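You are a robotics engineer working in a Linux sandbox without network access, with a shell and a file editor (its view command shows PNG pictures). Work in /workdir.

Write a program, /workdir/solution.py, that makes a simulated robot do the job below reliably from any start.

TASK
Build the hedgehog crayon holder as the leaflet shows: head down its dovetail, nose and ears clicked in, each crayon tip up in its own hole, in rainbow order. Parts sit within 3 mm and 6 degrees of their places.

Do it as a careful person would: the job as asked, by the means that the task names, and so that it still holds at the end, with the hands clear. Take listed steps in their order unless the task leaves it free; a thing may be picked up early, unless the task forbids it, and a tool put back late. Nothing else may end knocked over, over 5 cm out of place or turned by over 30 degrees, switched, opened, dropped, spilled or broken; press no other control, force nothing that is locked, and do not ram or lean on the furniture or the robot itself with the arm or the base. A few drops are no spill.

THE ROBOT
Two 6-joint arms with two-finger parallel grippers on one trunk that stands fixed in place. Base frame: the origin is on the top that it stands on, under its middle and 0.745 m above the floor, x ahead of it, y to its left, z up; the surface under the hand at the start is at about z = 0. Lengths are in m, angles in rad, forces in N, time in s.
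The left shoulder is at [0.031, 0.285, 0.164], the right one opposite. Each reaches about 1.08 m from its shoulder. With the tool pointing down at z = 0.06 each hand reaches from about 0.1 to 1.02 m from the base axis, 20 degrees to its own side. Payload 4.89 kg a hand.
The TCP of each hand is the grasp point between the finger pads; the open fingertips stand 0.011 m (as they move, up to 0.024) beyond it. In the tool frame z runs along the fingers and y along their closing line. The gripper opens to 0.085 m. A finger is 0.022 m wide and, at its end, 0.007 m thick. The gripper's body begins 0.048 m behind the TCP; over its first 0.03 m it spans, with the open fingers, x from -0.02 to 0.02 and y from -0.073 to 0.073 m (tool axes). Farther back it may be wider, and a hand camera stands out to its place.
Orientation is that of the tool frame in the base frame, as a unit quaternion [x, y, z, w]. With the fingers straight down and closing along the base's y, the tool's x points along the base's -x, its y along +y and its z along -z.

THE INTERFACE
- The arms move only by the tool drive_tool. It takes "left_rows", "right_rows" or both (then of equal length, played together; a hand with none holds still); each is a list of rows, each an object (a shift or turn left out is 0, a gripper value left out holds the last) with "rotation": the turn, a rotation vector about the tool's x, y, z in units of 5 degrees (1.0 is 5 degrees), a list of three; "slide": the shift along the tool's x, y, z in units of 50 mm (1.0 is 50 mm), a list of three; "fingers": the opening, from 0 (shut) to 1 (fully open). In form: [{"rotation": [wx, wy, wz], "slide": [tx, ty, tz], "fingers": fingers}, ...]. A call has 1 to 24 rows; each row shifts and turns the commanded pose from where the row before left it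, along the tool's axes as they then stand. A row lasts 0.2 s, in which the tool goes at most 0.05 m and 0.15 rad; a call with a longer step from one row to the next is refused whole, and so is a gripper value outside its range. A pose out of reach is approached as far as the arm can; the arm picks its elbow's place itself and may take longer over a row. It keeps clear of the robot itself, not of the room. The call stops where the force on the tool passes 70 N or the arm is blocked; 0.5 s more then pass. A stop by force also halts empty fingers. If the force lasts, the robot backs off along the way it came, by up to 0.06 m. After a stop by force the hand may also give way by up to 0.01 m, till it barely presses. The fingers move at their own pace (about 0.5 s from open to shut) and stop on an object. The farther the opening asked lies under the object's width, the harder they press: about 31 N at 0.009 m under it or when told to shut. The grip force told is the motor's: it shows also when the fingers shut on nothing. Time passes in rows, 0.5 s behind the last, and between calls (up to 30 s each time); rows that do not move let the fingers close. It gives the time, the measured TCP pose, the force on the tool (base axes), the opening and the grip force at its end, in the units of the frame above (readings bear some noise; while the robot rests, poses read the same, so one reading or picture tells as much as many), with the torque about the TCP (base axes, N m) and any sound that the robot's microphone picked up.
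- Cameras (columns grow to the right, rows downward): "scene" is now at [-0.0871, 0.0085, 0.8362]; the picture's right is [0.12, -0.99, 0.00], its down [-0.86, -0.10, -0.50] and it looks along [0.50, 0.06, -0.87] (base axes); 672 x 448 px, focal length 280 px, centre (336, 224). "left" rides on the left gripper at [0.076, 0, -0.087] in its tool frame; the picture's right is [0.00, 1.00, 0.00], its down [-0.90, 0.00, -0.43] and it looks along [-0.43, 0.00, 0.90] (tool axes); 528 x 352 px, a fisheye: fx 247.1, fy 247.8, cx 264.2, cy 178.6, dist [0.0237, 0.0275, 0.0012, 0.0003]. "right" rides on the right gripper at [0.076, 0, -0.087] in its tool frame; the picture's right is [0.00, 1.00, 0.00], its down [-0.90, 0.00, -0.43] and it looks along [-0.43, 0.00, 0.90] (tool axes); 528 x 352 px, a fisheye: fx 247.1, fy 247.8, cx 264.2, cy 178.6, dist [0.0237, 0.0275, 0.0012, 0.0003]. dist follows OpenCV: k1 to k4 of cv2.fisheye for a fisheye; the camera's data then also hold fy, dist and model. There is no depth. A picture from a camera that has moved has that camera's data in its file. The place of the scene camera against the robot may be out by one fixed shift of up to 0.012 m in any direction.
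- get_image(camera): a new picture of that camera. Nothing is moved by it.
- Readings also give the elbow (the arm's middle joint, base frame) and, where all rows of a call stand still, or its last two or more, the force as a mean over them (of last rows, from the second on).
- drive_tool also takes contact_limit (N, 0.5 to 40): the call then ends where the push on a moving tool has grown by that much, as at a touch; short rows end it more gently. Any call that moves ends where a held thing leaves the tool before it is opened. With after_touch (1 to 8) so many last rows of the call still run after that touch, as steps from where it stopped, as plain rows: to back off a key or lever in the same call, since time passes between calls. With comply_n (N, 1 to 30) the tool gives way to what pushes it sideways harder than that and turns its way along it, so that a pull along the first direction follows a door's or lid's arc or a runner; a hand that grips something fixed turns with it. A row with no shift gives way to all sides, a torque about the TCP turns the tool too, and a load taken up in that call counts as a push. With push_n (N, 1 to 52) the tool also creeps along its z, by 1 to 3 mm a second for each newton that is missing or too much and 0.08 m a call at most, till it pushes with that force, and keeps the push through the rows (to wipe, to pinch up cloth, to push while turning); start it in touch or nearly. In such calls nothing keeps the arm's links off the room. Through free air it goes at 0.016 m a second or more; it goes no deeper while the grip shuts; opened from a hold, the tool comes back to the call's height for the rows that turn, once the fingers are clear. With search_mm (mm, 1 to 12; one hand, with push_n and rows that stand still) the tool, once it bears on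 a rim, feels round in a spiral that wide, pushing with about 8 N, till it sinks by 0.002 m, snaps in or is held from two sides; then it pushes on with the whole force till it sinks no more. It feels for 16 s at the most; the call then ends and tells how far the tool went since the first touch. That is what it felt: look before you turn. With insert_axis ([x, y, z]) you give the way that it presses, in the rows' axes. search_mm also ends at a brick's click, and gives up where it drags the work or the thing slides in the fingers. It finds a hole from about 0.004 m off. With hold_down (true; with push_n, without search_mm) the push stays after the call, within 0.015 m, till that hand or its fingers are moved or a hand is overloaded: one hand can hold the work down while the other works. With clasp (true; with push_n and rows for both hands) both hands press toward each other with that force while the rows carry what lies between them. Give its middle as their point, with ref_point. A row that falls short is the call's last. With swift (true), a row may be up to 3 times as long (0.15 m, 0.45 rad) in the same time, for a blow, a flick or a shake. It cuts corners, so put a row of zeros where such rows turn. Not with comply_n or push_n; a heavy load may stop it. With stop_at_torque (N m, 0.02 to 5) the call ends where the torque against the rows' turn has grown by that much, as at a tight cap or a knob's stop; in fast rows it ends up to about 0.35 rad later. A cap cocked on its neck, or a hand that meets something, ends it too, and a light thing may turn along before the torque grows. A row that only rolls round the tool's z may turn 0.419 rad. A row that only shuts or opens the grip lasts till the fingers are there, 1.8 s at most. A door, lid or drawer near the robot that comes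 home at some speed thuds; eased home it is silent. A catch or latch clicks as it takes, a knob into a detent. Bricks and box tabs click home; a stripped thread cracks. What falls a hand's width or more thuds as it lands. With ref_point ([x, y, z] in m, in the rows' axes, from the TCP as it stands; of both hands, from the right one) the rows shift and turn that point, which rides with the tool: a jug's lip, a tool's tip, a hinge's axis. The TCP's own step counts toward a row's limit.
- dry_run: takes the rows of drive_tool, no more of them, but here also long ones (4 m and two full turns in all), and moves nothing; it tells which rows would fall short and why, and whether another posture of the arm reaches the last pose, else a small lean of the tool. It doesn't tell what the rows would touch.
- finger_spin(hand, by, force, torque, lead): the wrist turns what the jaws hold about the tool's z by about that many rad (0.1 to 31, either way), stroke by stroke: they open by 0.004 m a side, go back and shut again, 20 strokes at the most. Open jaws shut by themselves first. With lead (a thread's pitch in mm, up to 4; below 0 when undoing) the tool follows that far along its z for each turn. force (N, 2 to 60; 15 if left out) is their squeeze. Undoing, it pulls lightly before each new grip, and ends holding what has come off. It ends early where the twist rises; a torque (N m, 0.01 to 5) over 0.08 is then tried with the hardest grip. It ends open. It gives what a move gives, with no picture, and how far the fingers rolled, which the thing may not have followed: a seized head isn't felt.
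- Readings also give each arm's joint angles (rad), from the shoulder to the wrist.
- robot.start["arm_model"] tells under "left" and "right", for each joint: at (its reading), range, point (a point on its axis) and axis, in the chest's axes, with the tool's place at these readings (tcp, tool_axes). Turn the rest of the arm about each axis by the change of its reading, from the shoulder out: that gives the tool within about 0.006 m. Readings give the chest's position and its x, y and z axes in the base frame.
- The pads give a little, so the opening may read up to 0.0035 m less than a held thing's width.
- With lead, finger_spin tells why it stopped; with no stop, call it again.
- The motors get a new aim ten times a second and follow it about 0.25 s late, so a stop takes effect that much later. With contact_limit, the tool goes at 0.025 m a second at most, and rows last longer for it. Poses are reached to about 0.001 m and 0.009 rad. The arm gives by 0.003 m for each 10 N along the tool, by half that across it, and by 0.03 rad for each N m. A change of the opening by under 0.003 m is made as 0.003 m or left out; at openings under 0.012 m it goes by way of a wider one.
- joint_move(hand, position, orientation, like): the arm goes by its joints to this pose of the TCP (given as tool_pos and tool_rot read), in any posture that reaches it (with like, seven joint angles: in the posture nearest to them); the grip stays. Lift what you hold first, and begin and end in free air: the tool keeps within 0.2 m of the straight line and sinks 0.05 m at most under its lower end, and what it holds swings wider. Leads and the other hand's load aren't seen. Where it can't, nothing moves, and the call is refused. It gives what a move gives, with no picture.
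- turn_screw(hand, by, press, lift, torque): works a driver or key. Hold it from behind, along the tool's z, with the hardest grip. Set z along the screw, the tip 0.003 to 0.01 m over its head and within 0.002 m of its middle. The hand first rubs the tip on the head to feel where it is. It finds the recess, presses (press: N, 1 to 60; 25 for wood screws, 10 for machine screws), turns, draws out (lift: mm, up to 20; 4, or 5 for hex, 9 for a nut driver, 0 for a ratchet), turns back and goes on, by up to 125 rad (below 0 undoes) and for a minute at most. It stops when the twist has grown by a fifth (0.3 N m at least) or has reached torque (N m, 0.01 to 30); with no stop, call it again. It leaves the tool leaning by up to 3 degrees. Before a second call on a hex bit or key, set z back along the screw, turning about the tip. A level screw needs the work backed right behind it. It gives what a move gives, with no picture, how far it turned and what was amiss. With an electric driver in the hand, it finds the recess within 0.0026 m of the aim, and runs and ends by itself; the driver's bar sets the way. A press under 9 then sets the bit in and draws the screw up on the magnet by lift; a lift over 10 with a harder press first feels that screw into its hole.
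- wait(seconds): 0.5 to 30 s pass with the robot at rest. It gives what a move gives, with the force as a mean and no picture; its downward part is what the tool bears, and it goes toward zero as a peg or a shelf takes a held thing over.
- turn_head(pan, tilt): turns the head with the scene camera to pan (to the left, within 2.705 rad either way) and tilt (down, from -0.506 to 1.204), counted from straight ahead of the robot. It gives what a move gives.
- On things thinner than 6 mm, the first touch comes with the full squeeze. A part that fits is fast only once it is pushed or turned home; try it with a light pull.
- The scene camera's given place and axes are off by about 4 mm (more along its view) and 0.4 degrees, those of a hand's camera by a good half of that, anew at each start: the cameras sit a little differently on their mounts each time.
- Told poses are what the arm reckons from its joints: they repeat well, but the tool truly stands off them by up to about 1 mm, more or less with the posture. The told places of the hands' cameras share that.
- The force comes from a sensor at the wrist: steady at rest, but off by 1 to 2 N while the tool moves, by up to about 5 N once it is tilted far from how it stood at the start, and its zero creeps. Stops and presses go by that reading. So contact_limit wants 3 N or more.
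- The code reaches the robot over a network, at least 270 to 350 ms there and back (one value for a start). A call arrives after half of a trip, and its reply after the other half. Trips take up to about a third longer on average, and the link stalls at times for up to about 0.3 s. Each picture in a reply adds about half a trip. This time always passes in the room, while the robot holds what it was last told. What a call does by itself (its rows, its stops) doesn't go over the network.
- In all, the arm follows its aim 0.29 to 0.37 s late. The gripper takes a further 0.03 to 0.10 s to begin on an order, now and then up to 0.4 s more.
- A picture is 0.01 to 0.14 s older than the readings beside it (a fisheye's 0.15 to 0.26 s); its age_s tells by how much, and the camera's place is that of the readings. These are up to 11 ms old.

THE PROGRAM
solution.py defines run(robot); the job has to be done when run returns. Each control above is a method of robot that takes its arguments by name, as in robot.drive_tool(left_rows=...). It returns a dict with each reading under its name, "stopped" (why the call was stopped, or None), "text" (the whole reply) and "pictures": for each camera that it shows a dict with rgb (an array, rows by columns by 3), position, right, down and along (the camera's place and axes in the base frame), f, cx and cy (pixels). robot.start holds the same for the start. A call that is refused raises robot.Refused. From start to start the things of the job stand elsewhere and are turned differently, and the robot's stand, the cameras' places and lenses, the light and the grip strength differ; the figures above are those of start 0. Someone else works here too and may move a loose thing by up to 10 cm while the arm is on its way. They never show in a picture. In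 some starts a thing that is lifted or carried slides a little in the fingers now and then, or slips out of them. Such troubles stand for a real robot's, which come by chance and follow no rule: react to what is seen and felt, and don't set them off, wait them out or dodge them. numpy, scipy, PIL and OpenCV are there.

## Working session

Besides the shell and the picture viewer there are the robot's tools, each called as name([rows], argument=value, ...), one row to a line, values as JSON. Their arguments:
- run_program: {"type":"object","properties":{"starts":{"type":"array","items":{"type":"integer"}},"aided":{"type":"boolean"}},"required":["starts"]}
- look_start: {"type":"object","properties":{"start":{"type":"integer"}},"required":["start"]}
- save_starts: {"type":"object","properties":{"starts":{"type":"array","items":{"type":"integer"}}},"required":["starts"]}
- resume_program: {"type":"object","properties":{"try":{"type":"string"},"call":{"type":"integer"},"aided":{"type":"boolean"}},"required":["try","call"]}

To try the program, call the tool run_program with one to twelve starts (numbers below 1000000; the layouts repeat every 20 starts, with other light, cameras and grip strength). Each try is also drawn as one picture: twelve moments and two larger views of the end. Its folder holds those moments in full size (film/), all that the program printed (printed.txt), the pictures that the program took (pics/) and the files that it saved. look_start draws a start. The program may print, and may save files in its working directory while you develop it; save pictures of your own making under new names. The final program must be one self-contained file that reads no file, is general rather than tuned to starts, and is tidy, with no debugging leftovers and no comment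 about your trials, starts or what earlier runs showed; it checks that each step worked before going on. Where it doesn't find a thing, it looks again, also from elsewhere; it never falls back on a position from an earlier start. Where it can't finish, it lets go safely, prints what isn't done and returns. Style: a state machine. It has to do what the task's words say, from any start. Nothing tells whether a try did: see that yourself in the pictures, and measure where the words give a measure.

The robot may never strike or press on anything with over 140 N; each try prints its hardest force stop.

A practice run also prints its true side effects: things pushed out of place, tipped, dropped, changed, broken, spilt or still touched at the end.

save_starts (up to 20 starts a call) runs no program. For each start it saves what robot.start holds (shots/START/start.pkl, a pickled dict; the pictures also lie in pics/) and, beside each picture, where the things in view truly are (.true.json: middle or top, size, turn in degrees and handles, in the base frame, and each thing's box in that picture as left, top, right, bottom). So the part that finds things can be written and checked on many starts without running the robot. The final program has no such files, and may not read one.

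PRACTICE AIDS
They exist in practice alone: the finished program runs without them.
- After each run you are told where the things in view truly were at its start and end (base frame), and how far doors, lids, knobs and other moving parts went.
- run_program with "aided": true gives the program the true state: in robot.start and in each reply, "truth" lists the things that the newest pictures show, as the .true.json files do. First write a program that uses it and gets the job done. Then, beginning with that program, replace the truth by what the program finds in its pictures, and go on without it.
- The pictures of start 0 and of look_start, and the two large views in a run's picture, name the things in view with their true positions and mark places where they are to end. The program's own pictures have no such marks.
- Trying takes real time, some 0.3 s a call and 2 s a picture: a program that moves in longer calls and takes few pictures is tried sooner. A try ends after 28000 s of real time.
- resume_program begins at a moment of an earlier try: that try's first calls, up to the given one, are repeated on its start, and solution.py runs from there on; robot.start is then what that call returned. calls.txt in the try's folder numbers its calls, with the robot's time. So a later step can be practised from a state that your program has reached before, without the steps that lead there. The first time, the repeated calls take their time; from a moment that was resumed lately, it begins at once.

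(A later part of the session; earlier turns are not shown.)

```bash
cd /workdir; cat src/50_job.py
```

```text
# ---------------------------------------------------------------- the job

class Job:
    """The state machine. Each state is a method that returns the next one.

    To begin with:   begin > survey > choose > calibrate
    For each part:   choose > plan > (inspect) > approach > take > line_up > insert > (press) > verify > accept
    Lying awkwardly: take > set_aside, or plan > make_room > (nudge)
    After trouble:   recover > (put_back) > survey
    To end with:     review

    `due` is the part whose turn it is, and `part` the one in hand, which may be in the other's way.
    """

    TRIES = 12
    HOVER = 0.055
    NEIGHBOURHOOD = 0.09
    AREA = ((0.30, 0.0), np.array([0.40, 0.60]))
    # Rounds of points on the table that each hand looks down on, y towards its own side.
    ROUNDS = [[(0.45, 0.33), (0.45, 0.11), (0.28, 0.11), (0.28, 0.33)],
              [(0.30, 0.50), (0.50, 0.46), (0.50, 0.22), (0.37, 0.22), (0.37, 0.0), (0.22, 0.05), (0.12, 0.2)]]

    def __init__(self, robot):
        self.robot = robot
        self.arms = [Arm(robot, "left"), Arm(robot, "right")]
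        self.stand = Thing("stand", STAND, np.eye(4))
        self.racks = Thing("board", RACKS)
        self.leaflet = Thing("leaflet", LEAFLET)
        self.body = Thing("body", BODY)
        self.parts = kit(self.body)
        self.head, self.pegs, self.crayons = self.parts[0], self.parts[1:4], self.parts[4:]
        self.overview = []
        self.blanks = []    # places where a closer look found nothing
        self.bumps = []     # grasps on the way to which the fingers met something
        self.due = self.part = self.head
        self.hold = self.spin = self.seat_spin = self.origin = None
        self.fitting = False
        self.misses = 0

    def run(self):
        troubles = (Trouble, self.robot.Refused, ValueError, cv2.error)    # the last two from a fit gone astray
        state = self.begin
        state = RESUME(self) or state  # DBG
        while state and self.due.tries < self.TRIES:
            DBG('--', state.__name__, self.part.name, self.arm.name, round(self.arm.reply['time']))  # DBG
            SNAP(self, state)  # DBG
            try:
                state = state()
            except troubles as trouble:
                print(f"{self.part.name}: {trouble}")
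                self.due.tries += 1
                state = self.recover
        try:
            self.withdraw()
        except troubles as trouble:
            print(trouble)
        undone = [part.name for part in self.parts if not part.home]
        print("Not done: " + ", ".join(undone) if undone else "The hedgehog is built.")

    # -- the surroundings

    def things(self, *without):
        return [thing for thing in (self.stand, self.racks, self.leaflet, self.body, *self.parts)
                if thing.pose is not None and thing not in without]

    def room(self, *without):
        return Room(self.things(self.arm.load, *without), self.racks.pose)

    def sights(self, views, point, *without):
        """The views, each with the mask of where nothing known stands in front of this point."""
        return [(view, view.mask(self.things(*without), np.linalg.norm(point - view.eye))) for view in views]

    def match(self, thing, views, leeway, **options):
        """Fits a thing to the views and tells whether it is there; what is built onto it goes along."""
        before, sights = thing.pose, self.sights(views, thing.middle, thing)
        score = fit(thing, sights, leeway, **options)
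        DBG('  match', thing.name, '%.2f' % score, 'col %.2f' % thing.colour_error(sights) if thing in self.crayons else '', thing=thing, views=views)  # DBG
        if not thing.is_seen(score, sights):
            thing.pose = before
            return False
        for part in self.parts:
            if part.home and thing in (part.host, self.body):
                part.pose = part.goal
        return True

    def confirm(self, thing, views, leeway, **options):
        if not self.match(thing, views, leeway, **options):
            raise Trouble(f"the {thing.name} is not seen where it was expected")

    # -- moving and looking

    def go(self, goal, opening=None):
        if not self.arm.travel(goal, self.room(), opening):
            raise Trouble(f"the {self.arm.name} hand finds no free way")

    def park(self):
        self.go(self.arm.rest, FULL_OPENING)

    def use(self, arm):
        if arm is not self.arm:
            self.park()
            self.arm = arm

    def look(self, point, distance, things=(), yaw=None, pitch=15, apart=()):
        """A picture of the point from about this attitude, well apart from these views, or the next best."""
        arm, room, screens = self.arm, self.room(), self.room(*things)
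        yaw = arm.yaw if yaw is None else yaw
        bearing = (arm.load or Part).bearing
        opening = None if arm.load else FULL_OPENING
        options, leans = [], {pitch, -15, 0, 15, 30, 45}
        for swerve, lean, farther in itertools.product(range(-180, 180, 30), leans, (0, 20, 45, 80)):
            attitude = hand(yaw + swerve * DEG, lean * DEG)
            ray = carry(attitude, (-math.sin(bearing), 0, math.cos(bearing)))
            eye = point - (distance + farther * MM) * ray
            likeness = sum(max(30 - angle(ray, point - view.eye) / DEG, 0) for view in apart)
            options.append((abs(swerve) / 2 + abs(lean - pitch) + farther + 30 * likeness,
                            shift(*(eye - carry(attitude, CAMERA))) @ attitude, point - 0.02 * ray, eye))
        for _, tool, *line_of_sight in sorted(options, key=lambda option: option[0]):
            if (screens.distance(np.linspace(*line_of_sight, 30)) > 5 * MM and arm.fits(tool, room)
                    and arm.spare(tool, room, opening or arm.width) > arm.MARGIN and arm.travel(tool, room, opening)):
                return arm.picture()
        raise Trouble("there is no free place to look from")

    # -- finding things

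    def read_overview(self):
        """Finds everything that is not yet built in from the pictures of the whole table."""
        loose = [part for part in self.parts if not part.home]
        for part in loose:
            part.pose, part.leeway, part.sunk = None, None, -1.0
        chart = Chart([(view, view.free) for view in self.overview], *self.AREA)
        self.racks.pose = search_board(chart)
        if self.racks.pose is None:
            return
        self.leaflet.pose = search_leaflet(chart, self.racks.pose)
        self.find_racked([part for part in self.crayons if part in loose and part.tries % 2 == 0])
        body, head = self.body, self.head
        if body.pose is None or not self.match(body, self.nearest(body.middle, self.overview), LEVEL):
            self.find_by_spots(body, chart, body.spots + (head.spots if head.home else []))
        if not head.home:
            self.find_by_spots(head, chart, head.spots)
        self.match(self.racks, self.overview, (3, 3, 0, 0, 0, 0.5))
        for crayon in self.crayons:
            if crayon.pose is None:
                self.find_crayon(crayon, self.overview, *self.AREA)
        if head.pose is None and body.pose is not None:
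            self.find_toppled_head(self.overview, *self.AREA)
        self.find_pegs([part for part in self.pegs if part in loose], self.overview, *self.AREA)

    def nearest(self, point, views):
        """The views that show this point best."""
        views = [view for view in views if inside(view.free, view.project(point))]
        return sorted(views, key=lambda view: np.linalg.norm(point - view.eye))[:3]

    def find_racked(self, crayons):
        poses = [self.racks.pose @ shift(*hole) @ turn(z=-math.pi / 2) for hole in RACK_HOLES]
        shafts = [carry(pose, np.outer(np.linspace(0.035, 0.07, 8), UP)) for pose in poses]
        colours = [colour_at(shaft, [(view, view.free) for view in self.nearest(shaft[4], self.overview)])
                   for shaft in shafts]
        errors = np.reshape([colour_error(colours, crayon.name) for crayon in crayons], (-1, len(poses)))
        for row, column in zip(*linear_sum_assignment(errors.clip(max=0.4))):
            if errors[row, column] < 0.3:
                crayon = crayons[row]
                crayon.pose, crayon.leeway, crayon.sunk = poses[column], (3, 3, 0, 0.1, 0.1, 0), RACK_DEPTH

    def find_by_spots(self, thing, chart, spots):
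        thing.pose = search_spots(chart, spots)
        if thing.pose is not None and not self.match(thing, self.nearest(thing.middle, self.overview), LEVEL):
            thing.pose = None

    def find_toppled_head(self, views, middle, half):
        """Tries the head on all its sides where there is wood on the board, and farther out if that is at its rim."""
        head, board = self.head, self.racks.pose
        wood = search_wood(Chart([(view, view.mask(self.things(head))) for view in views], middle, half), board)
        sights = self.sights(self.nearest(wood, views), wood, head)
        local = carry(inverse(board), wood)[:2]
        beyond = 25 * MM * np.sign(local) * (np.abs(local) > BOARD_HALF - 30 * MM)
        starts = [(wood, LEVEL), (carry(board, (*(local + beyond), -BOARD_TOP / 2)), LOOSE)]
        poses = [] if head.pose is None else [head.pose]
        for place, leeway in starts[:2 if beyond.any() else 1]:
            guesses = [head.resting(place, turn(z=yaw * DEG), side)
                       for side in head.rests + head.propped for yaw in range(0, 360, 20)]
            poses.append(best_fit(head, guesses, sights, leeway, 8 * MM)[1])
        score, pose = best_fit(head, poses, sights, LOOSE, 6 * MM)
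        head.pose = pose if score > 0.45 else None
        DBG('  toppled', wood.round(3), '%.2f' % score, pose[2, :3].round(2))  # DBG

    def find_pegs(self, pegs, views, middle, half):
        """Gives each of the pegs the likeliest knob of its colour within this area."""
        chart = Chart([(view, view.mask(self.things(*pegs))) for view in views], middle, half)
        for peg in pegs:
            peg.pose = None
        for knob in search_knobs(chart, self.room(), self.blanks)[:len(pegs) + 6]:
            if all(peg.pose is not None for peg in pegs):
                break
            sights = self.sights(self.nearest(knob, views), knob, *pegs)
            starts = [knob] + [knob + 7 * MM * level(yaw * DEG) for yaw in range(0, 360, 60)]
            axes = [level(yaw * DEG) for yaw in range(0, 360, 30)]
            pairs = [*itertools.product(axes + [-UP], starts), *((axis - 0.8 * UP, knob) for axis in axes)]
            guesses = [pointing(*pair) @ shift(z=-KNOB_LENGTH / 2) for pair in pairs]
            score, pose = best_fit(pegs[0], guesses, sights, (1.5, 3, 3, 15, 5, 0))
            past_stem = (3 + 2.5 * pose[2, 2] ** 2) * MM
            red, green, _ = colour_at(carry(pose, lathe((5 * MM, past_stem), (10 * MM, past_stem))), sights)
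            redness = (red - green) / (green + 15)
            DBG('  knob', knob.round(3), '%.2f red %.2f' % (score, redness), pose[:3, 2].round(1))  # DBG
            takers = [peg for peg in pegs if peg.pose is None and peg.may_look(redness)]
            if takers and score > 0.55 and all(np.linalg.norm(carry(pose, PEG.middle) - peg.middle) > 10 * MM
                                               for peg in self.pegs if peg.pose is not None):
                takers[0].pose = pose

    def find_crayon(self, crayon, views, middle, half):
        chart = Chart([(view, view.mask(self.things(crayon))) for view in views], middle, half)
        rods = search_colour(chart, crayon.name)
        crayon.pose = None
        if rods:
            centre = np.median([carry(rod, CRAYON.middle) for rod in rods], axis=0)
            guesses = [rod @ way @ shift(z=along * MM) for rod in rods
                       for way in (turn(), shift(z=CRAYON_LENGTH) @ HAND_DOWN) for along in (-6, 0, 6)]
            sights = self.sights(self.nearest(centre, views), centre)
            score, pose = best_fit(crayon, guesses, sights, (5, 5, 8, 10, 10, 0), 6 * MM)
            DBG('  rod', centre.round(3), pose[:3, 2].round(2), '%.2f' % score)  # DBG
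            crayon.pose = pose if score > 0.45 else None

    # -- states: getting to know the scene

    def begin(self):
        for self.arm in reversed(self.arms):
            self.park()
        return self.survey

    def survey(self):
        self.overview = []
        yaw = (0, 30, -30)[self.due.tries // 2 % 3] * DEG
        for points in self.ROUNDS:
            for arm in sorted(self.arms, key=lambda arm: arm is not self.arm):
                self.use(arm)
                self.overview += [self.look(np.array([x, arm.side * y, 0.0]), 0.33, yaw=yaw) for x, y in points]
            self.read_overview()
            if self.due.tries < 4 and all(thing.pose is not None for thing in (self.racks, self.body, self.due)):
                break
        return self.choose

    def calibrate(self):
        """Measures how each camera sits on its hand, by the body's holes seen from five sides."""
        for arm in sorted(self.arms, key=lambda arm: arm is not self.arm):
            self.use(arm)
            back = carry(self.body.pose, (-0.07, 0, 0.05))
            views = [self.look(back, 0.16, [self.body], arm.side * yaw * DEG, pitch)
                     for yaw, pitch in ((90, 20), (40, 30), (0, -8), (-90, 20), (-150, 5))]
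            mount = np.zeros(6)
            self.confirm(self.body, views, (10, 10, 0, 0, 0, 5), reach=8 * MM, mount=mount)
            DBG('  mount', (mount[:3] / MM).round(2), (mount[3:] / DEG).round(2))  # DBG
            arm.mount, arm.calibrated = mount, True
            for view in self.overview:
                if view.camera == arm.name:
                    view.remount(mount)
        self.read_overview()
        return self.choose

    # -- states: fetching a part

    def choose(self):
        if self.racks.pose is None or self.body.pose is None:
            raise Trouble("the board or the body is not found")
        if not all(arm.calibrated for arm in self.arms):
            return self.calibrate
        todo = [part for part in self.parts if not part.home]
        if not todo:
            return self.review
        self.due = self.part = todo[0]
        if self.due.placed and (self.due.pose is None or self.due.tries % 2):
            self.due.pose = self.due.goal
            return self.verify
        if self.due.pose is None:
            raise Trouble("it is not found")
        if self.due is self.head:
            self.part = next((peg for peg in self.pegs if self.in_the_heads_place(peg)), self.head)
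        return self.plan

    def in_the_heads_place(self, part):
        place = Room([Thing("place", HEAD, self.head.goal)], None)
        return (part is not self.head and not self.head.home and part.pose is not None
                and place.distance(carry(part.pose, part.shape.skin)) < 0.022)

    def plan(self):
        """Brings a hand over the part, to fit it or else to lay it down where it can be taken better."""
< truncated lines 290-413 >
...yaw * DEG) @ part.pose, side)
                 for side in {part.side_down(), *part.rests[:2]} for yaw in range(0, 360, 30)]
        flat_score, flat = best_fit(part, flats, sights, LEVEL)
        DBG('  settle %.2f %.2f' % (score, flat_score), propped, part.pose[2, :3].round(2), (part.middle / MM).round(1))  # DBG
        if propped and score > flat_score + 0.08:
            part.leeway = (1, 1, 1, 2, 2, 2)
        else:
            part.pose, part.leeway = flat, LEVEL
        DBG('  settled', part.name, thing=part, views=views)  # DBG

    def approach(self):
        """Looks again from just above the part, as it may have been moved."""
        part, before = self.part, self.part.pose
        self.confirm(part, [self.arm.picture()], part.leeway)
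        if gap(before, part.pose) > 5 * MM:
            raise Trouble("it has been moved")
        return self.take

    def take(self):
        arm, part, hold = self.arm, self.part, self.hold
        self.origin, self.misses = part.pose @ turn(z=self.spin), 0
        tool = self.origin @ hold.pose
        if arm.feel(shift(z=self.HOVER) @ tool, shift(z=3 * MM) @ tool, 4 * MM, 6):
            self.bumps.append(tool)
            raise Trouble("the fingers met something on the way down")
        arm.move(tool)
        arm.set_opening(0)
        DBG('  width %.1f' % (arm.width / MM), 'err', ((inverse(tool) @ arm.pose)[:3, 3] / MM).round(2))  # DBG
        if not hold.width - 4 * MM < arm.width < (hold.width + 4 * MM if self.fitting else hold.opening - 2 * MM):
            raise Trouble("the fingers did not close on it as planned")
        error = inverse(arm.pose) @ tool
        arm.load, part.sunk, part.placed = part, -1.0, False
        arm.grasp = shift(error[0, 3], 0, error[2, 3]) @ turn(y=rotation_vector(error)[1]) @ inverse(hold.pose)
        if self.origin[2, 2] > 0.8:
            arm.move(shift(*0.03 * self.origin[:3, 2]) @ arm.aim)
        else:
            arm.lift(self.room())
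        return self.line_up if self.fitting else self.set_aside

    def let_go(self, way_out):
        arm = self.arm
        arm.load = None
        arm.set_opening(arm.width + 7 * MM)
        arm.move(shift(*way_out) @ arm.aim)

    def set_down(self, tool):
        """Lowers the load until it touches, with the hand at about this pose, and slides the fingers off it."""
        arm, near = self.arm, shift(z=5 * MM) @ tool
        if not arm.feel(frame(tool[:3, :3], np.r_[tool[:2, 3], arm.aim[2, 3]]), near, 2.5 * MM, 4):
            arm.feel(near, shift(z=-1 * MM) @ tool, 1 * MM, 4)
        closing = tool[:3, 1]
        self.let_go(0.045 * unit(UP - closing[2] * closing))

    def free_places(self, part):
        """Places on the board with room for the part, the roomy and near ones first."""
        room = Room(self.things(part) + [Thing("place", HEAD, self.head.goal)], None)
        size = np.linalg.norm(part.shape.skin - part.shape.middle, axis=1).max()
        wanted = (part.middle + part.goal[:3, 3]) / 2 if part is self.due else part.middle
        costs = {}
        for x, y in itertools.product(np.linspace(-0.083, 0.11, 8), np.linspace(-0.32, 0.32, 23)):
            place = carry(self.racks.pose, (x, y, 0))
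            spare = room.distance([place + 0.01 * UP]) - size
            if spare > 0.012 and (part is self.due or np.linalg.norm(place - self.due.middle) > self.NEIGHBOURHOOD):
                costs[tuple(place)] = np.linalg.norm(place - wanted) + 8 * max(0.045 - spare, 0)
        return sorted(costs, key=costs.get)

    def set_aside(self):
        """Lays the part down on a free spot from which it can be taken for fitting, or be turned further."""
        arm, part, room = self.arm, self.part, self.room()
        opening, places = arm.width + 7 * MM, self.free_places(part)
        attitudes = [self.body.pose @ turn(z=yaw) for yaw in Part.spins]
        for first, last in (lay for lay in part.lays if part.can_lay(lay[0], arm.grasp, opening)):
            handy = last == part.rests[0]
            next_holds = part.fitting_holds if handy else list(dict.fromkeys(sum(part.turning_holds(last), [])))
            spots = ((part.resting(*spot, first) @ inverse(arm.grasp), part.resting(*spot, last))
                     for spot in itertools.product(places, attitudes))
            for tool, rest in itertools.islice((spot for spot in spots if arm.fits(spot[0], room)), 300):
                if (room.around_hand(tool, opening)[0] > 8 * MM
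                        and any(self.choices(part, rest, next_holds, handy and part is self.due))
                        and arm.travel(shift(z=0.03) @ tool, room, then=[tool])):
                    DBG('  lay', np.round(first, 2), last, rest[:3, 3].round(3))  # DBG
                    self.set_down(tool)
                    part.pose, part.leeway = rest, None
                    self.due.tries += 1
                    return self.choose
        raise Trouble("there is no free spot to lay it down")

    # -- states: fitting a part

    def way_in(self, part, arm, grasp, width, spins):
        """A spin about the seat's axis that the hand has room for, and how far above the seat it must stop."""
        room = self.room(part)
        for stop, spin in itertools.product(np.arange(0, part.caught - 1.9 * MM, 1 * MM), spins):
            tools = (part.goal @ turn(z=spin) @ shift(z=z) @ inverse(grasp)
                     for z in (stop, part.entry, part.entry + part.standoff))
            if all(min(room.around_hand(tool, width) + room.around_hand(tool, width + 7 * MM)) > 0.5 * MM
                   and arm.fits(tool, room) for tool in tools):
                return spin, stop
        return None

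    def check_hold(self, view):
        """Measures where the part sits in the fingers by now."""
        arm, part = self.arm, self.part
        before = arm.grasp  # DBG
        if self.match(part, [view], part.slack):
            arm.grasp = inverse(view.tool) @ part.pose
        DBG('  in hand', ((inverse(before) @ arm.grasp)[:3, 3] / MM).round(2), (rotation_vector(inverse(before) @ arm.grasp) / DEG).round(1))  # DBG

    def holding_at(self, seat, offset, height):
        return seat @ shift(*offset, height) @ inverse(self.arm.grasp)

    def line_up(self):
        """Measures the host and the part in the hand afresh and brings the one over the other."""
        arm, part, host = self.arm, self.part, self.part.host
        way = self.way_in(part, arm, arm.grasp, self.hold.width, part.spins)
        if not way:
            raise Trouble("the hand has no room at the part's place")
        self.seat_spin = way[0]

        def over_seat():
            return self.holding_at(part.goal @ turn(z=self.seat_spin), part.lead_in, part.entry + part.standoff)

        in_sight = part.spot and arm.grasp[2, 2] < -0.95
        if not in_sight:
            top = carry(host.pose, np.mean([spot[0] for spot in host.spots], axis=0))
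            yaw = heading(over_seat()[:3, 1]) - math.pi / 2
            self.confirm(host, [self.look(top, 0.16, [host], yaw, round(part.bearing / DEG))], LEVEL)
        self.go(over_seat())
        view = arm.picture()
        self.check_hold(view)
        if in_sight:
            self.confirm(host, [view], LEVEL)
        return self.insert

    def height_over(self, seat):
        return (inverse(seat) @ self.part.pose)[2, 3]

    def wriggle(self, seat, offset):
        """Rubs the load round under a light push, so that a chamfer can draw it in; tells whether it sank."""
        arm, height, radius = self.arm, self.height_over(seat), self.part.wriggle
        circle = [self.holding_at(seat, offset + radius * level(share * 3 * math.pi)[:2],
                                  height - (1.2 + 1.3 * share) * MM) for share in np.linspace(0, 1, 13)]
        arm.drive(arm.rows(circle + [self.holding_at(seat, offset, height - 2.8 * MM)]))
        DBG('  wriggle %.1f %.1f' % (height / MM, self.height_over(seat) / MM))  # DBG
        return self.height_over(seat) < height - 1.7 * MM

    def feel_in(self, seat, entry, stop=0.0):
        """Lowers the load into a seat, trying places round about while it lands on the rim.

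        Returns the height at which it came to rest, or None if it is back above the rim.
        """
        arm, part, above, way_up = self.arm, self.part, entry + 3 * MM, []
        for offset in part.offsets:
            start, mouth, end = (self.holding_at(seat, offset, height)
                                 for height in (above, max(entry - 5 * MM, stop), stop or -7 * MM))
            arm.glide(arm.rows(way_up + [start], 3 * MM))
            touched = arm.feel(start, mouth, 0.8 * MM, 5.5)
            if not touched or part.wriggle and self.wriggle(seat, offset):
                touched = arm.feel(arm.aim, end, 1.4 * MM, 7)
            height = self.height_over(seat)
            DBG('  probe', (np.array(offset) / MM).round(1), touched, ((inverse(seat) @ part.pose)[:3, 3] / MM).round(2), 'stop', stop)  # DBG
            if height < part.caught and (touched or stop):
                return height
            above = max(above, height + 3 * MM)
            way_up = [self.holding_at(seat, offset, above)]
            if not touched:
                break
        arm.glide(arm.rows(way_up, 3 * MM))
        return None

    def insert(self):
        arm, part = self.arm, self.part
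        way = self.way_in(part, arm, arm.grasp, self.hold.width, [self.seat_spin])
        if not way:
            self.due.tries += 1
            return self.line_up
        seat, stop = part.goal @ turn(z=self.seat_spin), way[1]
        over, near = (self.holding_at(seat, part.lead_in, part.entry + z) for z in (part.standoff, 3 * MM))
        arm.snapped, part.placed, part.pressed = False, True, False
        height = None if arm.feel(over, near, 3 * MM, 4) else self.feel_in(seat, part.entry, stop)
        if height is None:
            arm.move(over)
            self.due.tries += 1
            self.misses += 1
            if self.misses % 2:
                return self.line_up
            raise Trouble("it does not go in")
        self.let_go(seat[:3, 2] * part.way_out)
        part.pose = part.goal
        return self.press if part.clicks or part is self.head and height > 2 * MM else self.verify

    def press(self):
        """Pushes the part home with the shut fingertips."""
        arm, part, room = self.arm, self.part, self.room(self.part)
        part.pose = part.goal

        def fingers_at(height):
            return part.goal @ shift(*part.top) @ shift(z=height + fingertip(0)) @ turn(z=spin) @ HAND_DOWN

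        for spin in Part.spins:
            if (min(room.around_hand(fingers_at(0), 0)) > 1 * MM and arm.fits(fingers_at(0), room)
                    and arm.travel(fingers_at(0.03), self.room(), 0)):
                break
        else:
            raise Trouble("the hand has no room to press it")
        if not arm.feel(fingers_at(0.03), fingers_at(part.caught + 2 * MM), 3 * MM, 5):
            arm.feel(arm.aim, fingers_at(-4 * MM), 1.5 * MM, 5)
        for force in (20, 40) if part.clicks else (12,):
            arm.feel(arm.aim, fingers_at(-force * 0.5 * MM), force / 16 * MM, force)
            height = (inverse(arm.pose) @ fingers_at(0))[2, 3]
            DBG('  press', force, arm.snapped, ((inverse(fingers_at(0)) @ arm.pose)[:3, 3] / MM).round(1), arm.read('ft_force'))  # DBG
            if arm.snapped:
                break
        arm.move(fingers_at(0.03))
        part.pressed = arm.snapped or abs(height) < 2 * MM
        if not part.pressed:
            raise Trouble("it does not go home under a push")
        return self.verify

    def height_in_seat(self, part, views):
        """How far above its seat the part is seen, or None if it is not seen in its place."""
        part.pose, part.sunk = part.goal, part.seated_to
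        seen = self.match(part, views, part.play)
        error = inverse(part.goal) @ part.pose
        DBG('  seat', (error[:3, 3] / MM).round(1), (rotation_vector(error) / DEG).round(1))  # DBG
        sideways = np.hypot(*carry(error, (0, 0, max(part.seated_to, 0)))[:2])
        if seen and sideways < 3 * MM and angle(error[:3, 2], UP) < 6 * DEG:
            return error[2, 3]
        part.pose = part.goal
        return None

    def verify(self):
        """Looks whether the part sits in its place, also from the sides if need be."""
        part, views = self.part, [self.arm.picture()]
        for _ in range(3):
            self.match(part.host, views[-2:], LEVEL)
            height = self.height_in_seat(part, views[-2:])
            if height is not None and (height < 2 * MM or part.pressed):
                return self.accept
            if len(views) < 3:
                views.append(self.look(part.middle, 0.15, [part], pitch=-15, apart=views))
        if height is None:
            raise Trouble("it does not sit in its place")
        return self.press

    def accept(self):
        part = self.part
        part.home = True
        if part is not self.head:
            part.pose = part.goal
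        part.host.spots = [spot for spot in part.host.spots if spot is not part.spot]
        return self.choose

    # -- states: trouble and the end

    def recover(self):
        arm = self.arm
        if arm.load:
            return self.put_back
        if arm.width < 0.06:
            self.let_go(UP * 0.03)
        return self.survey

    def put_back(self):
        """Returns the part to where it was taken from, so that it can be grasped anew."""
        arm, part, origin = self.arm, self.part, self.origin
        tool = origin @ inverse(arm.grasp)
        self.go(shift(z=0.03) @ tool)
        if part in self.crayons and origin[2, 2] > 0.99 and self.feel_in(origin, RACK_DEPTH) is not None:
            self.let_go(UP * self.HOVER)
        else:
            self.set_down(tool)
        part.pose, part.placed = origin, False
        return self.survey

    def review(self):
        """Looks the finished hedgehog over from both sides."""
        self.use(self.by_nearness(self.body.middle)[0])
        middle, snout = carry(self.body.pose, (-0.04, 0, 0.06)), heading(self.body.pose[:3, 0])
        views = [self.look(middle, 0.22, self.parts + [self.body], snout + side * 100 * DEG, -15) for side in (1, -1)]
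        self.match(self.body, views, LEVEL)
        for part in self.parts:
            height = self.height_in_seat(part, views)
            if not part.reviewed and (height is None or height > 2.5 * MM):
                part.home, part.reviewed = False, True
                self.due = self.part = part
                return self.verify
        return None

    def withdraw(self):
        """Puts down whatever is still held and takes the hand clear."""
        arm = self.arm
        if arm.load:
            self.set_down(shift(z=-carry(arm.load.pose, arm.load.shape.skin)[:, 2].min()) @ arm.aim)
        self.park()


def run(robot):
    Job(robot).run()
```

```bash
cd /workdir; sed -n 288,416p src/50_job.py
```

```text
    def plan(self):
        """Brings a hand over the part, to fit it or else to lay it down where it can be taken better."""
        part = self.part
        if part.leeway is None:
            return self.inspect
        ways = [(False, holds)
                for holds in (*part.turning_holds(part.side_down()), part.moving_holds, *part.last_resorts)]
        if part is self.due and part.may_be_fitted():
            ways.insert(len(ways) if part.tries % 4 == 3 else 0, (True, part.fitting_holds))
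        for fitting, holds in ways:
            for arm, hold, spin in itertools.islice(self.choices(part, part.pose, holds, fitting), 6):
                self.use(arm)
                tool = part.pose @ turn(z=spin) @ hold.pose
                if arm.travel(shift(z=self.HOVER) @ tool, self.room(), hold.opening, then=[tool]):
                    self.fitting, self.hold, self.spin = fitting, hold, spin
                    return self.approach
        return self.make_room

    def make_room(self):
        """Turns to the nearest loose part that is in the way, if there is one, to lay it aside."""
        part = self.part
        loose = {other: np.linalg.norm(other.middle - part.middle) for other in self.things(part)
                 if other in self.parts and not other.home and (other.sunk < 0 or part in self.crayons)}
        if part is not self.due or min(loose.values(), default=np.inf) > self.NEIGHBOURHOOD - 0.01:
            return self.nudge
        self.part = min(loose, key=loose.get)
        return self.plan

    def strokes(self, part):
        """Each start and run of a push that would bring the part to where there is room to grasp it."""
        room, skin, axis = self.room(part), carry(part.pose, part.shape.skin), part.pose[:3, 2]
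        least = min(room.distance(skin), 3 * MM) - 1.5 * MM
        points = [part.middle, skin[np.argmin(skin @ axis)], skin[np.argmax(skin @ axis)]]
        for length, yaw in itertools.product((0.025, 0.05, 0.1, 0.2), Part.spins + heading(axis)):
            run = length * level(yaw)
            if (room.distance(np.linspace(skin, skin + run, round(length / 0.005))) > least
                    and any(self.choices(part, shift(*run) @ part.pose, part.moving_holds[::3], False))):
                for point in points:
                    track = shift(*point[:2], skin[:, 2].min()) @ turn(z=yaw)
                    local = carry(inverse(track), skin)
                    yield track @ shift(local[np.abs(local[:, 1]) < 7 * MM, 0].min()), run + 8 * MM * level(yaw)

    def nudge(self):
        """Pushes the part into the open with the shut fingers."""
        room, others = self.room(), self.room(self.part)
        for (behind, run), hold in ((stroke, hold) for stroke in self.strokes(self.part) for hold in NUDGES):
            start = behind @ hold.pose
            end = shift(*run) @ start
            if self.room_to_take(start, hold, room) < 2 * MM:
                continue
            for arm in self.by_nearness(self.part.middle):
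                if all(arm.fits(tool, room) and self.room_to_take(tool, hold, others) > 2 * MM
                       for tool in arm.line(start, end)):
                    self.use(arm)
                    if arm.travel(shift(z=self.HOVER) @ start, room, 0, then=[start, end]):
                        DBG('  nudge', behind[:3, 3].round(3), run.round(3), start[:3, 2].round(2))  # DBG
                        if not arm.feel(arm.aim, start, 3 * MM, 6):
                            arm.feel(start, end, 4 * MM, 8)
                        arm.move(shift(z=self.HOVER) @ arm.aim)
                        self.due.tries += 1
                        return self.survey
        raise Trouble("there is no room to take hold of it")

    def by_nearness(self, point):
        return sorted(self.arms, key=lambda arm: np.linalg.norm(point - arm.base) - 0.05 * (arm is self.arm))

    def choices(self, part, pose, holds, fitting):
        """Each arm, hold and spin that will do for the part in this pose, the roomy and upright ones first."""
        room, options = self.room(part), []
        for spin in part.spins:
            spun = pose @ turn(z=spin)
            for hold in holds:
                tool = spun @ hold.pose
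                if tool[2, 2] < -0.48 and not any(alike(tool, bump) for bump in self.bumps):
                    spare = self.room_to_take(tool, hold, room)
                    if spare > 0.3 * MM:
                        options.append((min(spare, 3 * MM) - tool[2, 2] * MM, hold, spin, tool))
        for _, hold, spin, tool in sorted(options, key=lambda option: -round(option[0], 6)):
            for arm in self.by_nearness(pose[:3, 3]):
                if (arm.fits(tool, room) and arm.fits(shift(z=self.HOVER) @ tool, room)
                        and (not fitting or self.way_in(part, arm, inverse(hold.pose), hold.width, part.spins))):
                    yield arm, hold, spin

    def room_to_take(self, tool, hold, room):
        """The least room that the hand has as it comes down and shuts."""
        least = np.inf
        for rise, width in [(0, hold.width)] + [(z, hold.opening) for z in np.linspace(0, self.HOVER, 5)]:
            spare, height = room.around_hand(shift(z=rise) @ tool, width)
            least = min(least, spare)
            if least < 0 or height < 0.8 * MM:
                return 0.0
        return least

    def inspect(self):
        """Measures a part that was only seen from afar, from two sides or three."""
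        part = self.part
        self.use(self.by_nearness(part.middle)[0])
        before, middle = part.pose, part.middle
        views = [self.look(middle, 0.15, [part], pitch=5)]
        if part is self.head and part.may_be_fitted() and self.match(part, views, LEVEL):
            part.leeway = LEVEL
            return self.choose
        for _ in range(1 if part in self.pegs else 2):
            views.append(self.look(middle, 0.15, [part], pitch=35, apart=views))
        if part in self.pegs:
            self.find_pegs([part], views, middle, 0.02)
        elif part in self.crayons:
            self.find_crayon(part, views, middle, 0.06)
        else:
            self.find_toppled_head(views, middle, 0.06)
        if part.pose is None:
            self.blanks.append(middle)
            raise Trouble("it is not seen where it was expected")
        self.settle(part, [part.pose, before], views)
        return self.choose

    def settle(self, part, guesses, views):
        """Takes the part to lie flat, unless it leans on something and is seen to."""
        room, sights = self.room(part), self.sights(views, part.middle, part)
        score, part.pose = best_fit(part, guesses, sights, LOOSE)
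        if part is not self.head:
            part.pose = pointing(part.pose[:3, 2], part.pose[:3, 3])
        skin = carry(part.pose, part.shape.skin)
        propped = room.distance(skin) < 4 * MM
        floor = BOARD_TOP * (skin[:, 2].min() > BOARD_TOP / 2) if propped else room.floor(part.middle)
        flats = [part.resting(np.r_[part.middle[:2], floor], turn(z=yaw * DEG) @ part.pose, side)
                 for side in {part.side_down(), *part.rests[:2]} for yaw in range(0, 360, 30)]
        flat_score, flat = best_fit(part, flats, sights, LEVEL)
        DBG('  settle %.2f %.2f' % (score, flat_score), propped, part.pose[2, :3].round(2), (part.middle / MM).round(1))  # DBG
```

```bash
cd /workdir; cat src/40_arm.py
```

```text
# ---------------------------------------------------------------- the arms

class Trouble(Exception):
    """A step went wrong in a way that a fresh look and another try may mend."""


class Room:
    """What a hand must keep clear of: the given things, the board and the table."""

    def __init__(self, things, board):
        skins = [carry(t.pose, t.shape.skin) for t in things if t.pose is not None]
        self.points = np.concatenate(skins + [[10 * UP] if board is None else carry(board, BOARD_RIM)])
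        self.tree = cKDTree(self.points)
        self.board = board

    def floor(self, points):
        if self.board is None:
            return np.full(np.shape(points)[:-1], BOARD_TOP)
        local = carry(inverse(self.board), points)[..., :2]
        return BOARD_TOP * np.all(np.abs(local) < BOARD_HALF + 2 * MM, axis=-1)

    def distance(self, points):
        return float(self.tree.query(points, distance_upper_bound=0.12)[0].min())

    def around_hand(self, tool, width):
        """The hand's least spare room towards things, and towards the floor."""
        boxes = gripper_boxes(width)
        near = self.points[self.tree.query_ball_point(carry(tool, (0.02, 0, -0.06)), 0.16)]
        local = carry(inverse(tool), near)
        local[:, 1] = np.abs(local[:, 1])
        beyond = np.maximum(boxes[:, None, :3] - local, local - boxes[:, None, 3:6])
        spare = np.linalg.norm(np.maximum(beyond, 0), axis=-1) + np.minimum(beyond.max(axis=-1), 0)
        corners = carry(tool, [block((b[0], b[3]), (-b[4], b[4]), (b[2], b[5])) for b in boxes])
        height = corners[..., 2] - self.floor(corners) - boxes[:, 6:]
        return float((spare - boxes[:, 6:]).min(initial=0.1)), float(height.min())


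BARE_BOARD = Room([], None)


def row(twist, slide):
    return {"rotation": (twist / (5 * DEG)).tolist(), "slide": (slide / (50 * MM)).tolist()}


class Arm:
    """One arm with its hand and camera."""

    RESOLUTION = 1 * MM
    MARGIN = 0.018
    LINK_ROOM, ROBOT_ROOM = 0.06, 0.135
    ROLL_LIMIT = 2.98

    def __init__(self, robot, name):
        self.robot, self.name = robot, name
        self.reply = robot.start
        self.aim = self.pose
        self.mount = np.zeros(6)
        self.calibrated = False
        self.load = None
        self.grasp = None
        self.snapped = False
        model = robot.start["arm_model"][name]
        joints = np.array(model["point"]) + robot.start["chest position"]
        self.base = joints[0]
        self.shoulder_offset, self.forearm_offset, self.wrist_offset = (
            (joints[i] - self.base) @ unit(model["axis"][1]) for i in (1, 4, 5))
        self.upper_arm, self.forearm = 0.425, 0.392
        self.side = math.copysign(1.0, self.base[1])
        self.rest = shift(0.40, self.side * 0.52, 0.34) @ hand(0)
        twin = self.links(self.rest).reshape(-1, 3) * (1, -1, 1)
        self.rest_of_robot = cKDTree(np.r_[twin, np.linspace(0 * UP, 0.8 * UP, 20)])

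    def read(self, key):
        return self.reply[f"{self.name}_{key}"]

    @property
    def pose(self):
        return frame(Rotation.from_quat(self.read("tool_rot")).as_matrix(), self.read("tool_pos"))

    @property
    def width(self):
        return min(self.read("width"), FULL_OPENING)

    @property
    def yaw(self):
        return heading(self.aim[:3, 1]) - math.pi / 2

    # -- kinematics

    def wrist(self, position, along):
        """The wrist's centre, the axis of the elbow and the axis of the fifth joint."""
        centre = position - WRIST_TO_TCP * along
        out = centre - self.base
        bearing = heading(out) - math.asin(np.clip(self.wrist_offset / np.hypot(*out[:2]), -1, 1))
        hinge = np.array([-math.sin(bearing), math.cos(bearing), 0.0])
        return centre, hinge, unit(np.cross(along, hinge))

    def roll(self, tool):
        fifth = self.wrist(tool[:3, 3], tool[:3, 2])[2]
        return math.atan2(fifth @ tool[:3, 1], -fifth @ tool[:3, 0])

    def rolled(self, position, along, roll):
        fifth = self.wrist(position, along)[2]
        x = np.cross(along, fifth) * -math.sin(roll) - fifth * math.cos(roll)
        return frame(np.c_[x, np.cross(along, x), along], position)

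    def links(self, tool):
        """Points along each link from the arm's foot to the camera, or None if the pose is out of reach."""
        centre, hinge, fifth = self.wrist(tool[:3, 3], tool[:3, 2])
        knee = centre - 0.1 * fifth
        end = knee + (self.forearm_offset - self.wrist_offset) * hinge
        start = self.base + self.forearm_offset * hinge
        outward = np.cross(hinge, UP)
        reach = np.linalg.norm(end - start)
        if (not 0.17 < reach < 0.79 or (end - start) @ outward < 0.04
                or (centre - start) @ outward < 0.14 or abs(self.roll(tool)) > self.ROLL_LIMIT):
            return None
        lift = math.acos((reach ** 2 + self.upper_arm ** 2 - self.forearm ** 2)
                         / (2 * reach * self.upper_arm))
        elbow = start + self.upper_arm * carry(turn(*(-lift * hinge)), unit(end - start))
        aside = (self.shoulder_offset - self.forearm_offset) * hinge
        ends = np.array([
            (self.base * (1, 1, 0), self.base), (self.base, start + 1.2 * aside), (start + aside, elbow + aside),
            (elbow, end), (end - 0.02 * unit(knee - end), knee), (knee - 0.015 * fifth, centre + 0.015 * fifth),
            (centre - 0.025 * tool[:3, 2], centre + 0.08 * tool[:3, 2]),
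            carry(tool, [(0, 0, -0.14), (0, 0, -0.07)]), carry(tool, [(0, 0, -0.1), (0.08, 0, -0.1)])])
        return np.linspace(ends[:, 0], ends[:, 1], 10, axis=1)

    def fits(self, tool, room):
        """Whether the arm reaches this pose with its links clear of the room and of the robot."""
        links = self.links(tool)
        if links is None:
            return False
        inner, outer, whole_hand = (links[a:b].reshape(-1, 3) for a, b in ((0, 3), (3, 7), (6, 9)))
        return (outer[:, 2].min() > self.LINK_ROOM + BOARD_TOP and room.distance(outer) > self.LINK_ROOM
                and self.rest_of_robot.query(links)[0].min() > self.ROBOT_ROOM
                and cdist(inner, whole_hand).min() > self.ROBOT_ROOM)

    def spare(self, tool, room, width):
        """The least spare room of the hand and its load on the way through the air."""
        spare = min(room.around_hand(tool, width))
        if self.load:
            skin = carry(tool @ self.grasp, self.load.shape.skin)
            spare = min(spare, room.distance(skin), skin[:, 2].min() - BOARD_TOP)
        return spare

    def line(self, start, goal, via=None):
        """Poses from start to goal that never wind the wrist through its stop, curving towards `via`."""
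        first, last = (np.r_[t[:3, 3], swing(-t[:3, 2]), self.roll(t)] for t in (start, goal))
        middle = (first + last) / 2
        if via is not None:
            middle[:2] = via
        length = 2 * max(np.linalg.norm((middle - end)[:3]) for end in (first, last))
        count = math.ceil(max(length / 0.02, np.linalg.norm((last - first)[3:]) / 0.1, 1))
        steps = ((1 - s) ** 2 * first + 2 * s * (1 - s) * middle + s ** 2 * last
                 for s in np.linspace(0, 1, count + 1)[1:])
        return [self.rolled(x[:3], -turn(*x[3:6])[:3, 2], x[6]) for x in steps]

    def route(self, goal, room, opening):
        """The lowest way up, across and down that keeps clear of things, or None."""
        start, widths = self.aim, (self.width, opening)
        least = [min(self.MARGIN, self.spare(end, room, width) - 1.5 * MM)
                 for end, width in zip((start, goal), widths)]
        low, high = sorted((start[2, 3], goal[2, 3]))
        heights = np.r_[np.arange(high, 0.45, 0.015), np.arange(high - 0.03, low, -0.03)]
        for via, height in itertools.product((None, (0.35, self.side * 0.25)), heights):
            over = [shift(z=max(height - end[2, 3], 0)) @ end for end in (start, goal)]
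            across = self.line(*over, via)
            if all(self.spare(pose, room, width) >= self.MARGIN and self.fits(pose, room)
                   for pose in across for width in set(widths)):
                up, down = self.line(start, over[0]), self.line(over[1], goal)
                if all(self.spare(pose, room, width) >= limit
                       for leg, width, limit in zip((up, down), widths, least) for pose in leg):
                    return up, across, down
        return None

    # -- motion

    def rows(self, poses, step=0.04):
        """The rows that take the aim through these poses."""
        rows = []
        for pose in poses:
            change = inverse(self.aim) @ pose
            twist = rotation_vector(change)
            count = math.ceil(max(gap(self.aim, pose) / step, np.linalg.norm(twist) / 0.14) - 1e-6)
            rows += [row(twist / count, carry(turn(*(-twist * i / count)), change[:3, 3] / count))
                     for i in range(count)]
            self.aim = pose
        return rows

    def drive(self, rows, **options):
        """Plays the rows; tells whether they ended at a touch."""
        for first in range(0, len(rows), 24):
            self.reply = self.robot.drive_tool(**{f"{self.name}_rows": rows[first:first + 24]}, **options)
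            self.snapped |= "snap" in self.reply["text"]
            stopped = self.reply["stopped"] or ""
            if self.load:
                self.load.pose = self.pose @ self.grasp
                if "left the tool" in stopped or self.width < 5 * MM:
                    self.load, self.aim = None, self.pose
                    raise Trouble("it slipped out of the fingers")
            if "as was asked" in stopped:
                return True
            if stopped:
                self.aim = self.pose
                raise Trouble(f"the {self.name} hand was stopped: {stopped}")
        return False

    def glide(self, rows):
        """Plays rows through free air, and takes note of an error that the arm can make good."""
        self.drive(rows + [{}])
        if np.linalg.norm(rotation_vector(inverse(self.aim) @ self.pose)) > 0.8 * DEG:
            self.aim = frame(self.pose[:3, :3], self.aim[:3, 3])
        tip = self.grasp[:3, 3] if self.load else np.zeros(3)
        error = carry(self.pose, tip) - carry(self.aim, tip)
        self.aim = shift(*np.where(np.abs(error) > 0.6 * self.RESOLUTION, error, 0)) @ self.aim
        if np.linalg.norm(error) > 8 * MM:
            raise Trouble(f"the {self.name} hand fell short of its aim")

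    def move(self, goal, step=0.012):
        self.glide(self.rows([goal], step))

    def lift(self, room):
        """Raises the load, stepping aside on the way while something hangs over it."""
        def spare(tool):
            return min(self.spare(tool, room, self.width), self.MARGIN)

        def blocked(tool):
            return min(spare(shift(z=z) @ tool) for z in np.arange(0.01, 0.13, 0.01)) < spare(tool) - 1 * MM

        steps = [shift(*(0.01 * UP + swerve * level(yaw * DEG)))
                 for swerve in (0, 0.005, 0.012) for yaw in range(0, 360, 30)]
        poses = [self.aim]
        while len(poses) < 4 or len(poses) < 10 and blocked(poses[-1]):
            poses.append(max((step @ poses[-1] for step in steps), key=spare))
        self.glide(self.rows(poses, 0.012))

    def feel(self, start, goal, step, force):
        """Moves from start to goal in short rows; tells whether it met that force on the way."""
        touched = self.drive(self.rows([start], 4 * MM) + self.rows([goal], step), contact_limit=force)
        if touched:
            way = unit(goal[:3, 3] - start[:3, 3])
            self.aim = shift(*(way * ((self.pose - goal)[:3, 3] @ way))) @ goal
        return touched

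    def reaches(self, poses):
        """Asks the robot whether the arm would get through these poses."""
        poses = [self.aim] + poses[::-math.ceil(len(poses) / 24)][::-1]
        steps = [inverse(a) @ b for a, b in zip(poses, poses[1:])]
        rows = [row(rotation_vector(step), step[:3, 3]) for step in steps]
        return "fall short" not in self.robot.dry_run(**{f"{self.name}_rows": rows})["text"]

    def travel(self, goal, room, opening=None, then=()):
        """Goes to the goal through free air, setting the opening aloft; tells whether there was a way."""
        legs = self.route(goal, room, self.width if opening is None else opening)
        if not legs or not self.reaches([*itertools.chain(*legs), *then]):
            return False
        up, across, down = (self.rows(leg) for leg in legs)
        if opening is not None and abs(opening - self.width) > 2 * MM:
            across += [{} for _ in range(4 - len(across))]
            across[0]["fingers"] = opening / FULL_OPENING
        self.glide(up + across + down)
        return True

    def set_opening(self, width):
        self.drive([{"fingers": width / FULL_OPENING}])

    def picture(self):
        picture = self.robot.get_image(camera=self.name)["pictures"][self.name]
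        return View(self.name, picture, self.mount, self.pose, self.width)


HAND_DOWN = turn(y=math.pi)
CAMERA = np.array([0.076, 0.0, -0.087])


def hand(yaw, pitch=0.0):
    """A hand pointing down, leaning back towards `yaw`, with its camera on the other side."""
    return turn(z=yaw) @ turn(y=pitch) @ HAND_DOWN
```

```bash
cd /workdir; cat dev/pp.sh; grep -n "blue" runs/033_start94/dbg.txt | head -60 | cut -c1-220; cat runs/033_start94/printed.txt | tail -30
```

```text
#!/bin/bash
# pp.sh RUN fromregex toregex : filtered dbg between two patterns
awk "/$2/{f=1} f&&/$3/{print; exit} f" /workdir/runs/$1*/dbg.txt | grep -v -E "stops so far|as was asked|^-- (choose|plan|recover|survey)|match (body|board)|knob" | awk '/^   pic/{if(!p)p=$2; q=$2; next} {if(p)print "  pics "p"-"q; p=""; print}' | cut -c1-${4:-130}
497:-- plan blue left 1588 #631
498:-- approach blue right 1609 #637
500:  match blue 0.94 col 0.06 [ 360.2 -198.1   53. ] yaw -99.8 err [ 0.2 -0.1  0. ] T -90.0 0
501:-- take blue right 1609 #638
503:-- line_up blue right 1618 #642
505:DROP blue [ 0.352 -0.083  0.14 ]
506:!! blue: test drop
507:-- recover blue right 1623 #644
508:-- survey blue right 1626 #646
521:-- choose blue left 1670 #672
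522:-- plan blue left 1670 #672
523:-- inspect blue left 1670 #672
529:  settled blue [300.6 -76.7  16. ] yaw 143.4 err [-0.4  0.3 -0. ] T -127.0 90
530:-- choose blue right 1721 #685
531:-- plan blue right 1721 #685
532:-- approach blue right 1752 #687
534:  match blue 0.88 col 0.01 [300.2 -76.9  16. ] yaw 143.9 err [-0.8  0.1 -0. ] T -127.0 90
535:-- take blue right 1752 #688
537:-- set_aside blue right 1763 #692
538:!! blue: there is no free spot to lay it down
539:-- recover blue right 1763 #692
540:-- put_back blue right 1763 #692
541:!! blue: the right hand finds no free way
542:-- recover blue right 1763 #692
543:-- put_back blue right 1763 #692
544:!! blue: the right hand finds no free way
545:-- recover blue right 1763 #692
546:-- put_back blue right 1763 #692
547:!! blue: the right hand finds no free way
548:-- recover blue right 1763 #692
549:-- put_back blue right 1763 #692
550:!! blue: the right hand finds no free way
551:-- recover blue right 1763 #692
552:-- put_back blue right 1763 #692
553:!! blue: the right hand finds no free way
554:GAVE UP blue
recent call last):
  File "solution.py", line 1870, in run
    _JOB = Job(_LOG); _JOB.run()
                      ~~~~~~~~^^
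  File "solution.py", line 1914, in _run2
    if self.arm.load: self.withdraw()
                      ~~~~~~~~~~~~~^^
  File "solution.py", line 1795, in withdraw
    self.park()
    ~~~~~~~~~^^
  File "solution.py", line 1188, in park
    self.go(self.arm.rest, FULL_OPENING)
    ~~~~~~~^^^^^^^^^^^^^^^^^^^^^^^^^^^^^
  File "solution.py", line 1185, in go
    raise Trouble(f"the {self.arm.name} hand finds no free way")
<run_path>.Trouble: the right hand finds no free way
```

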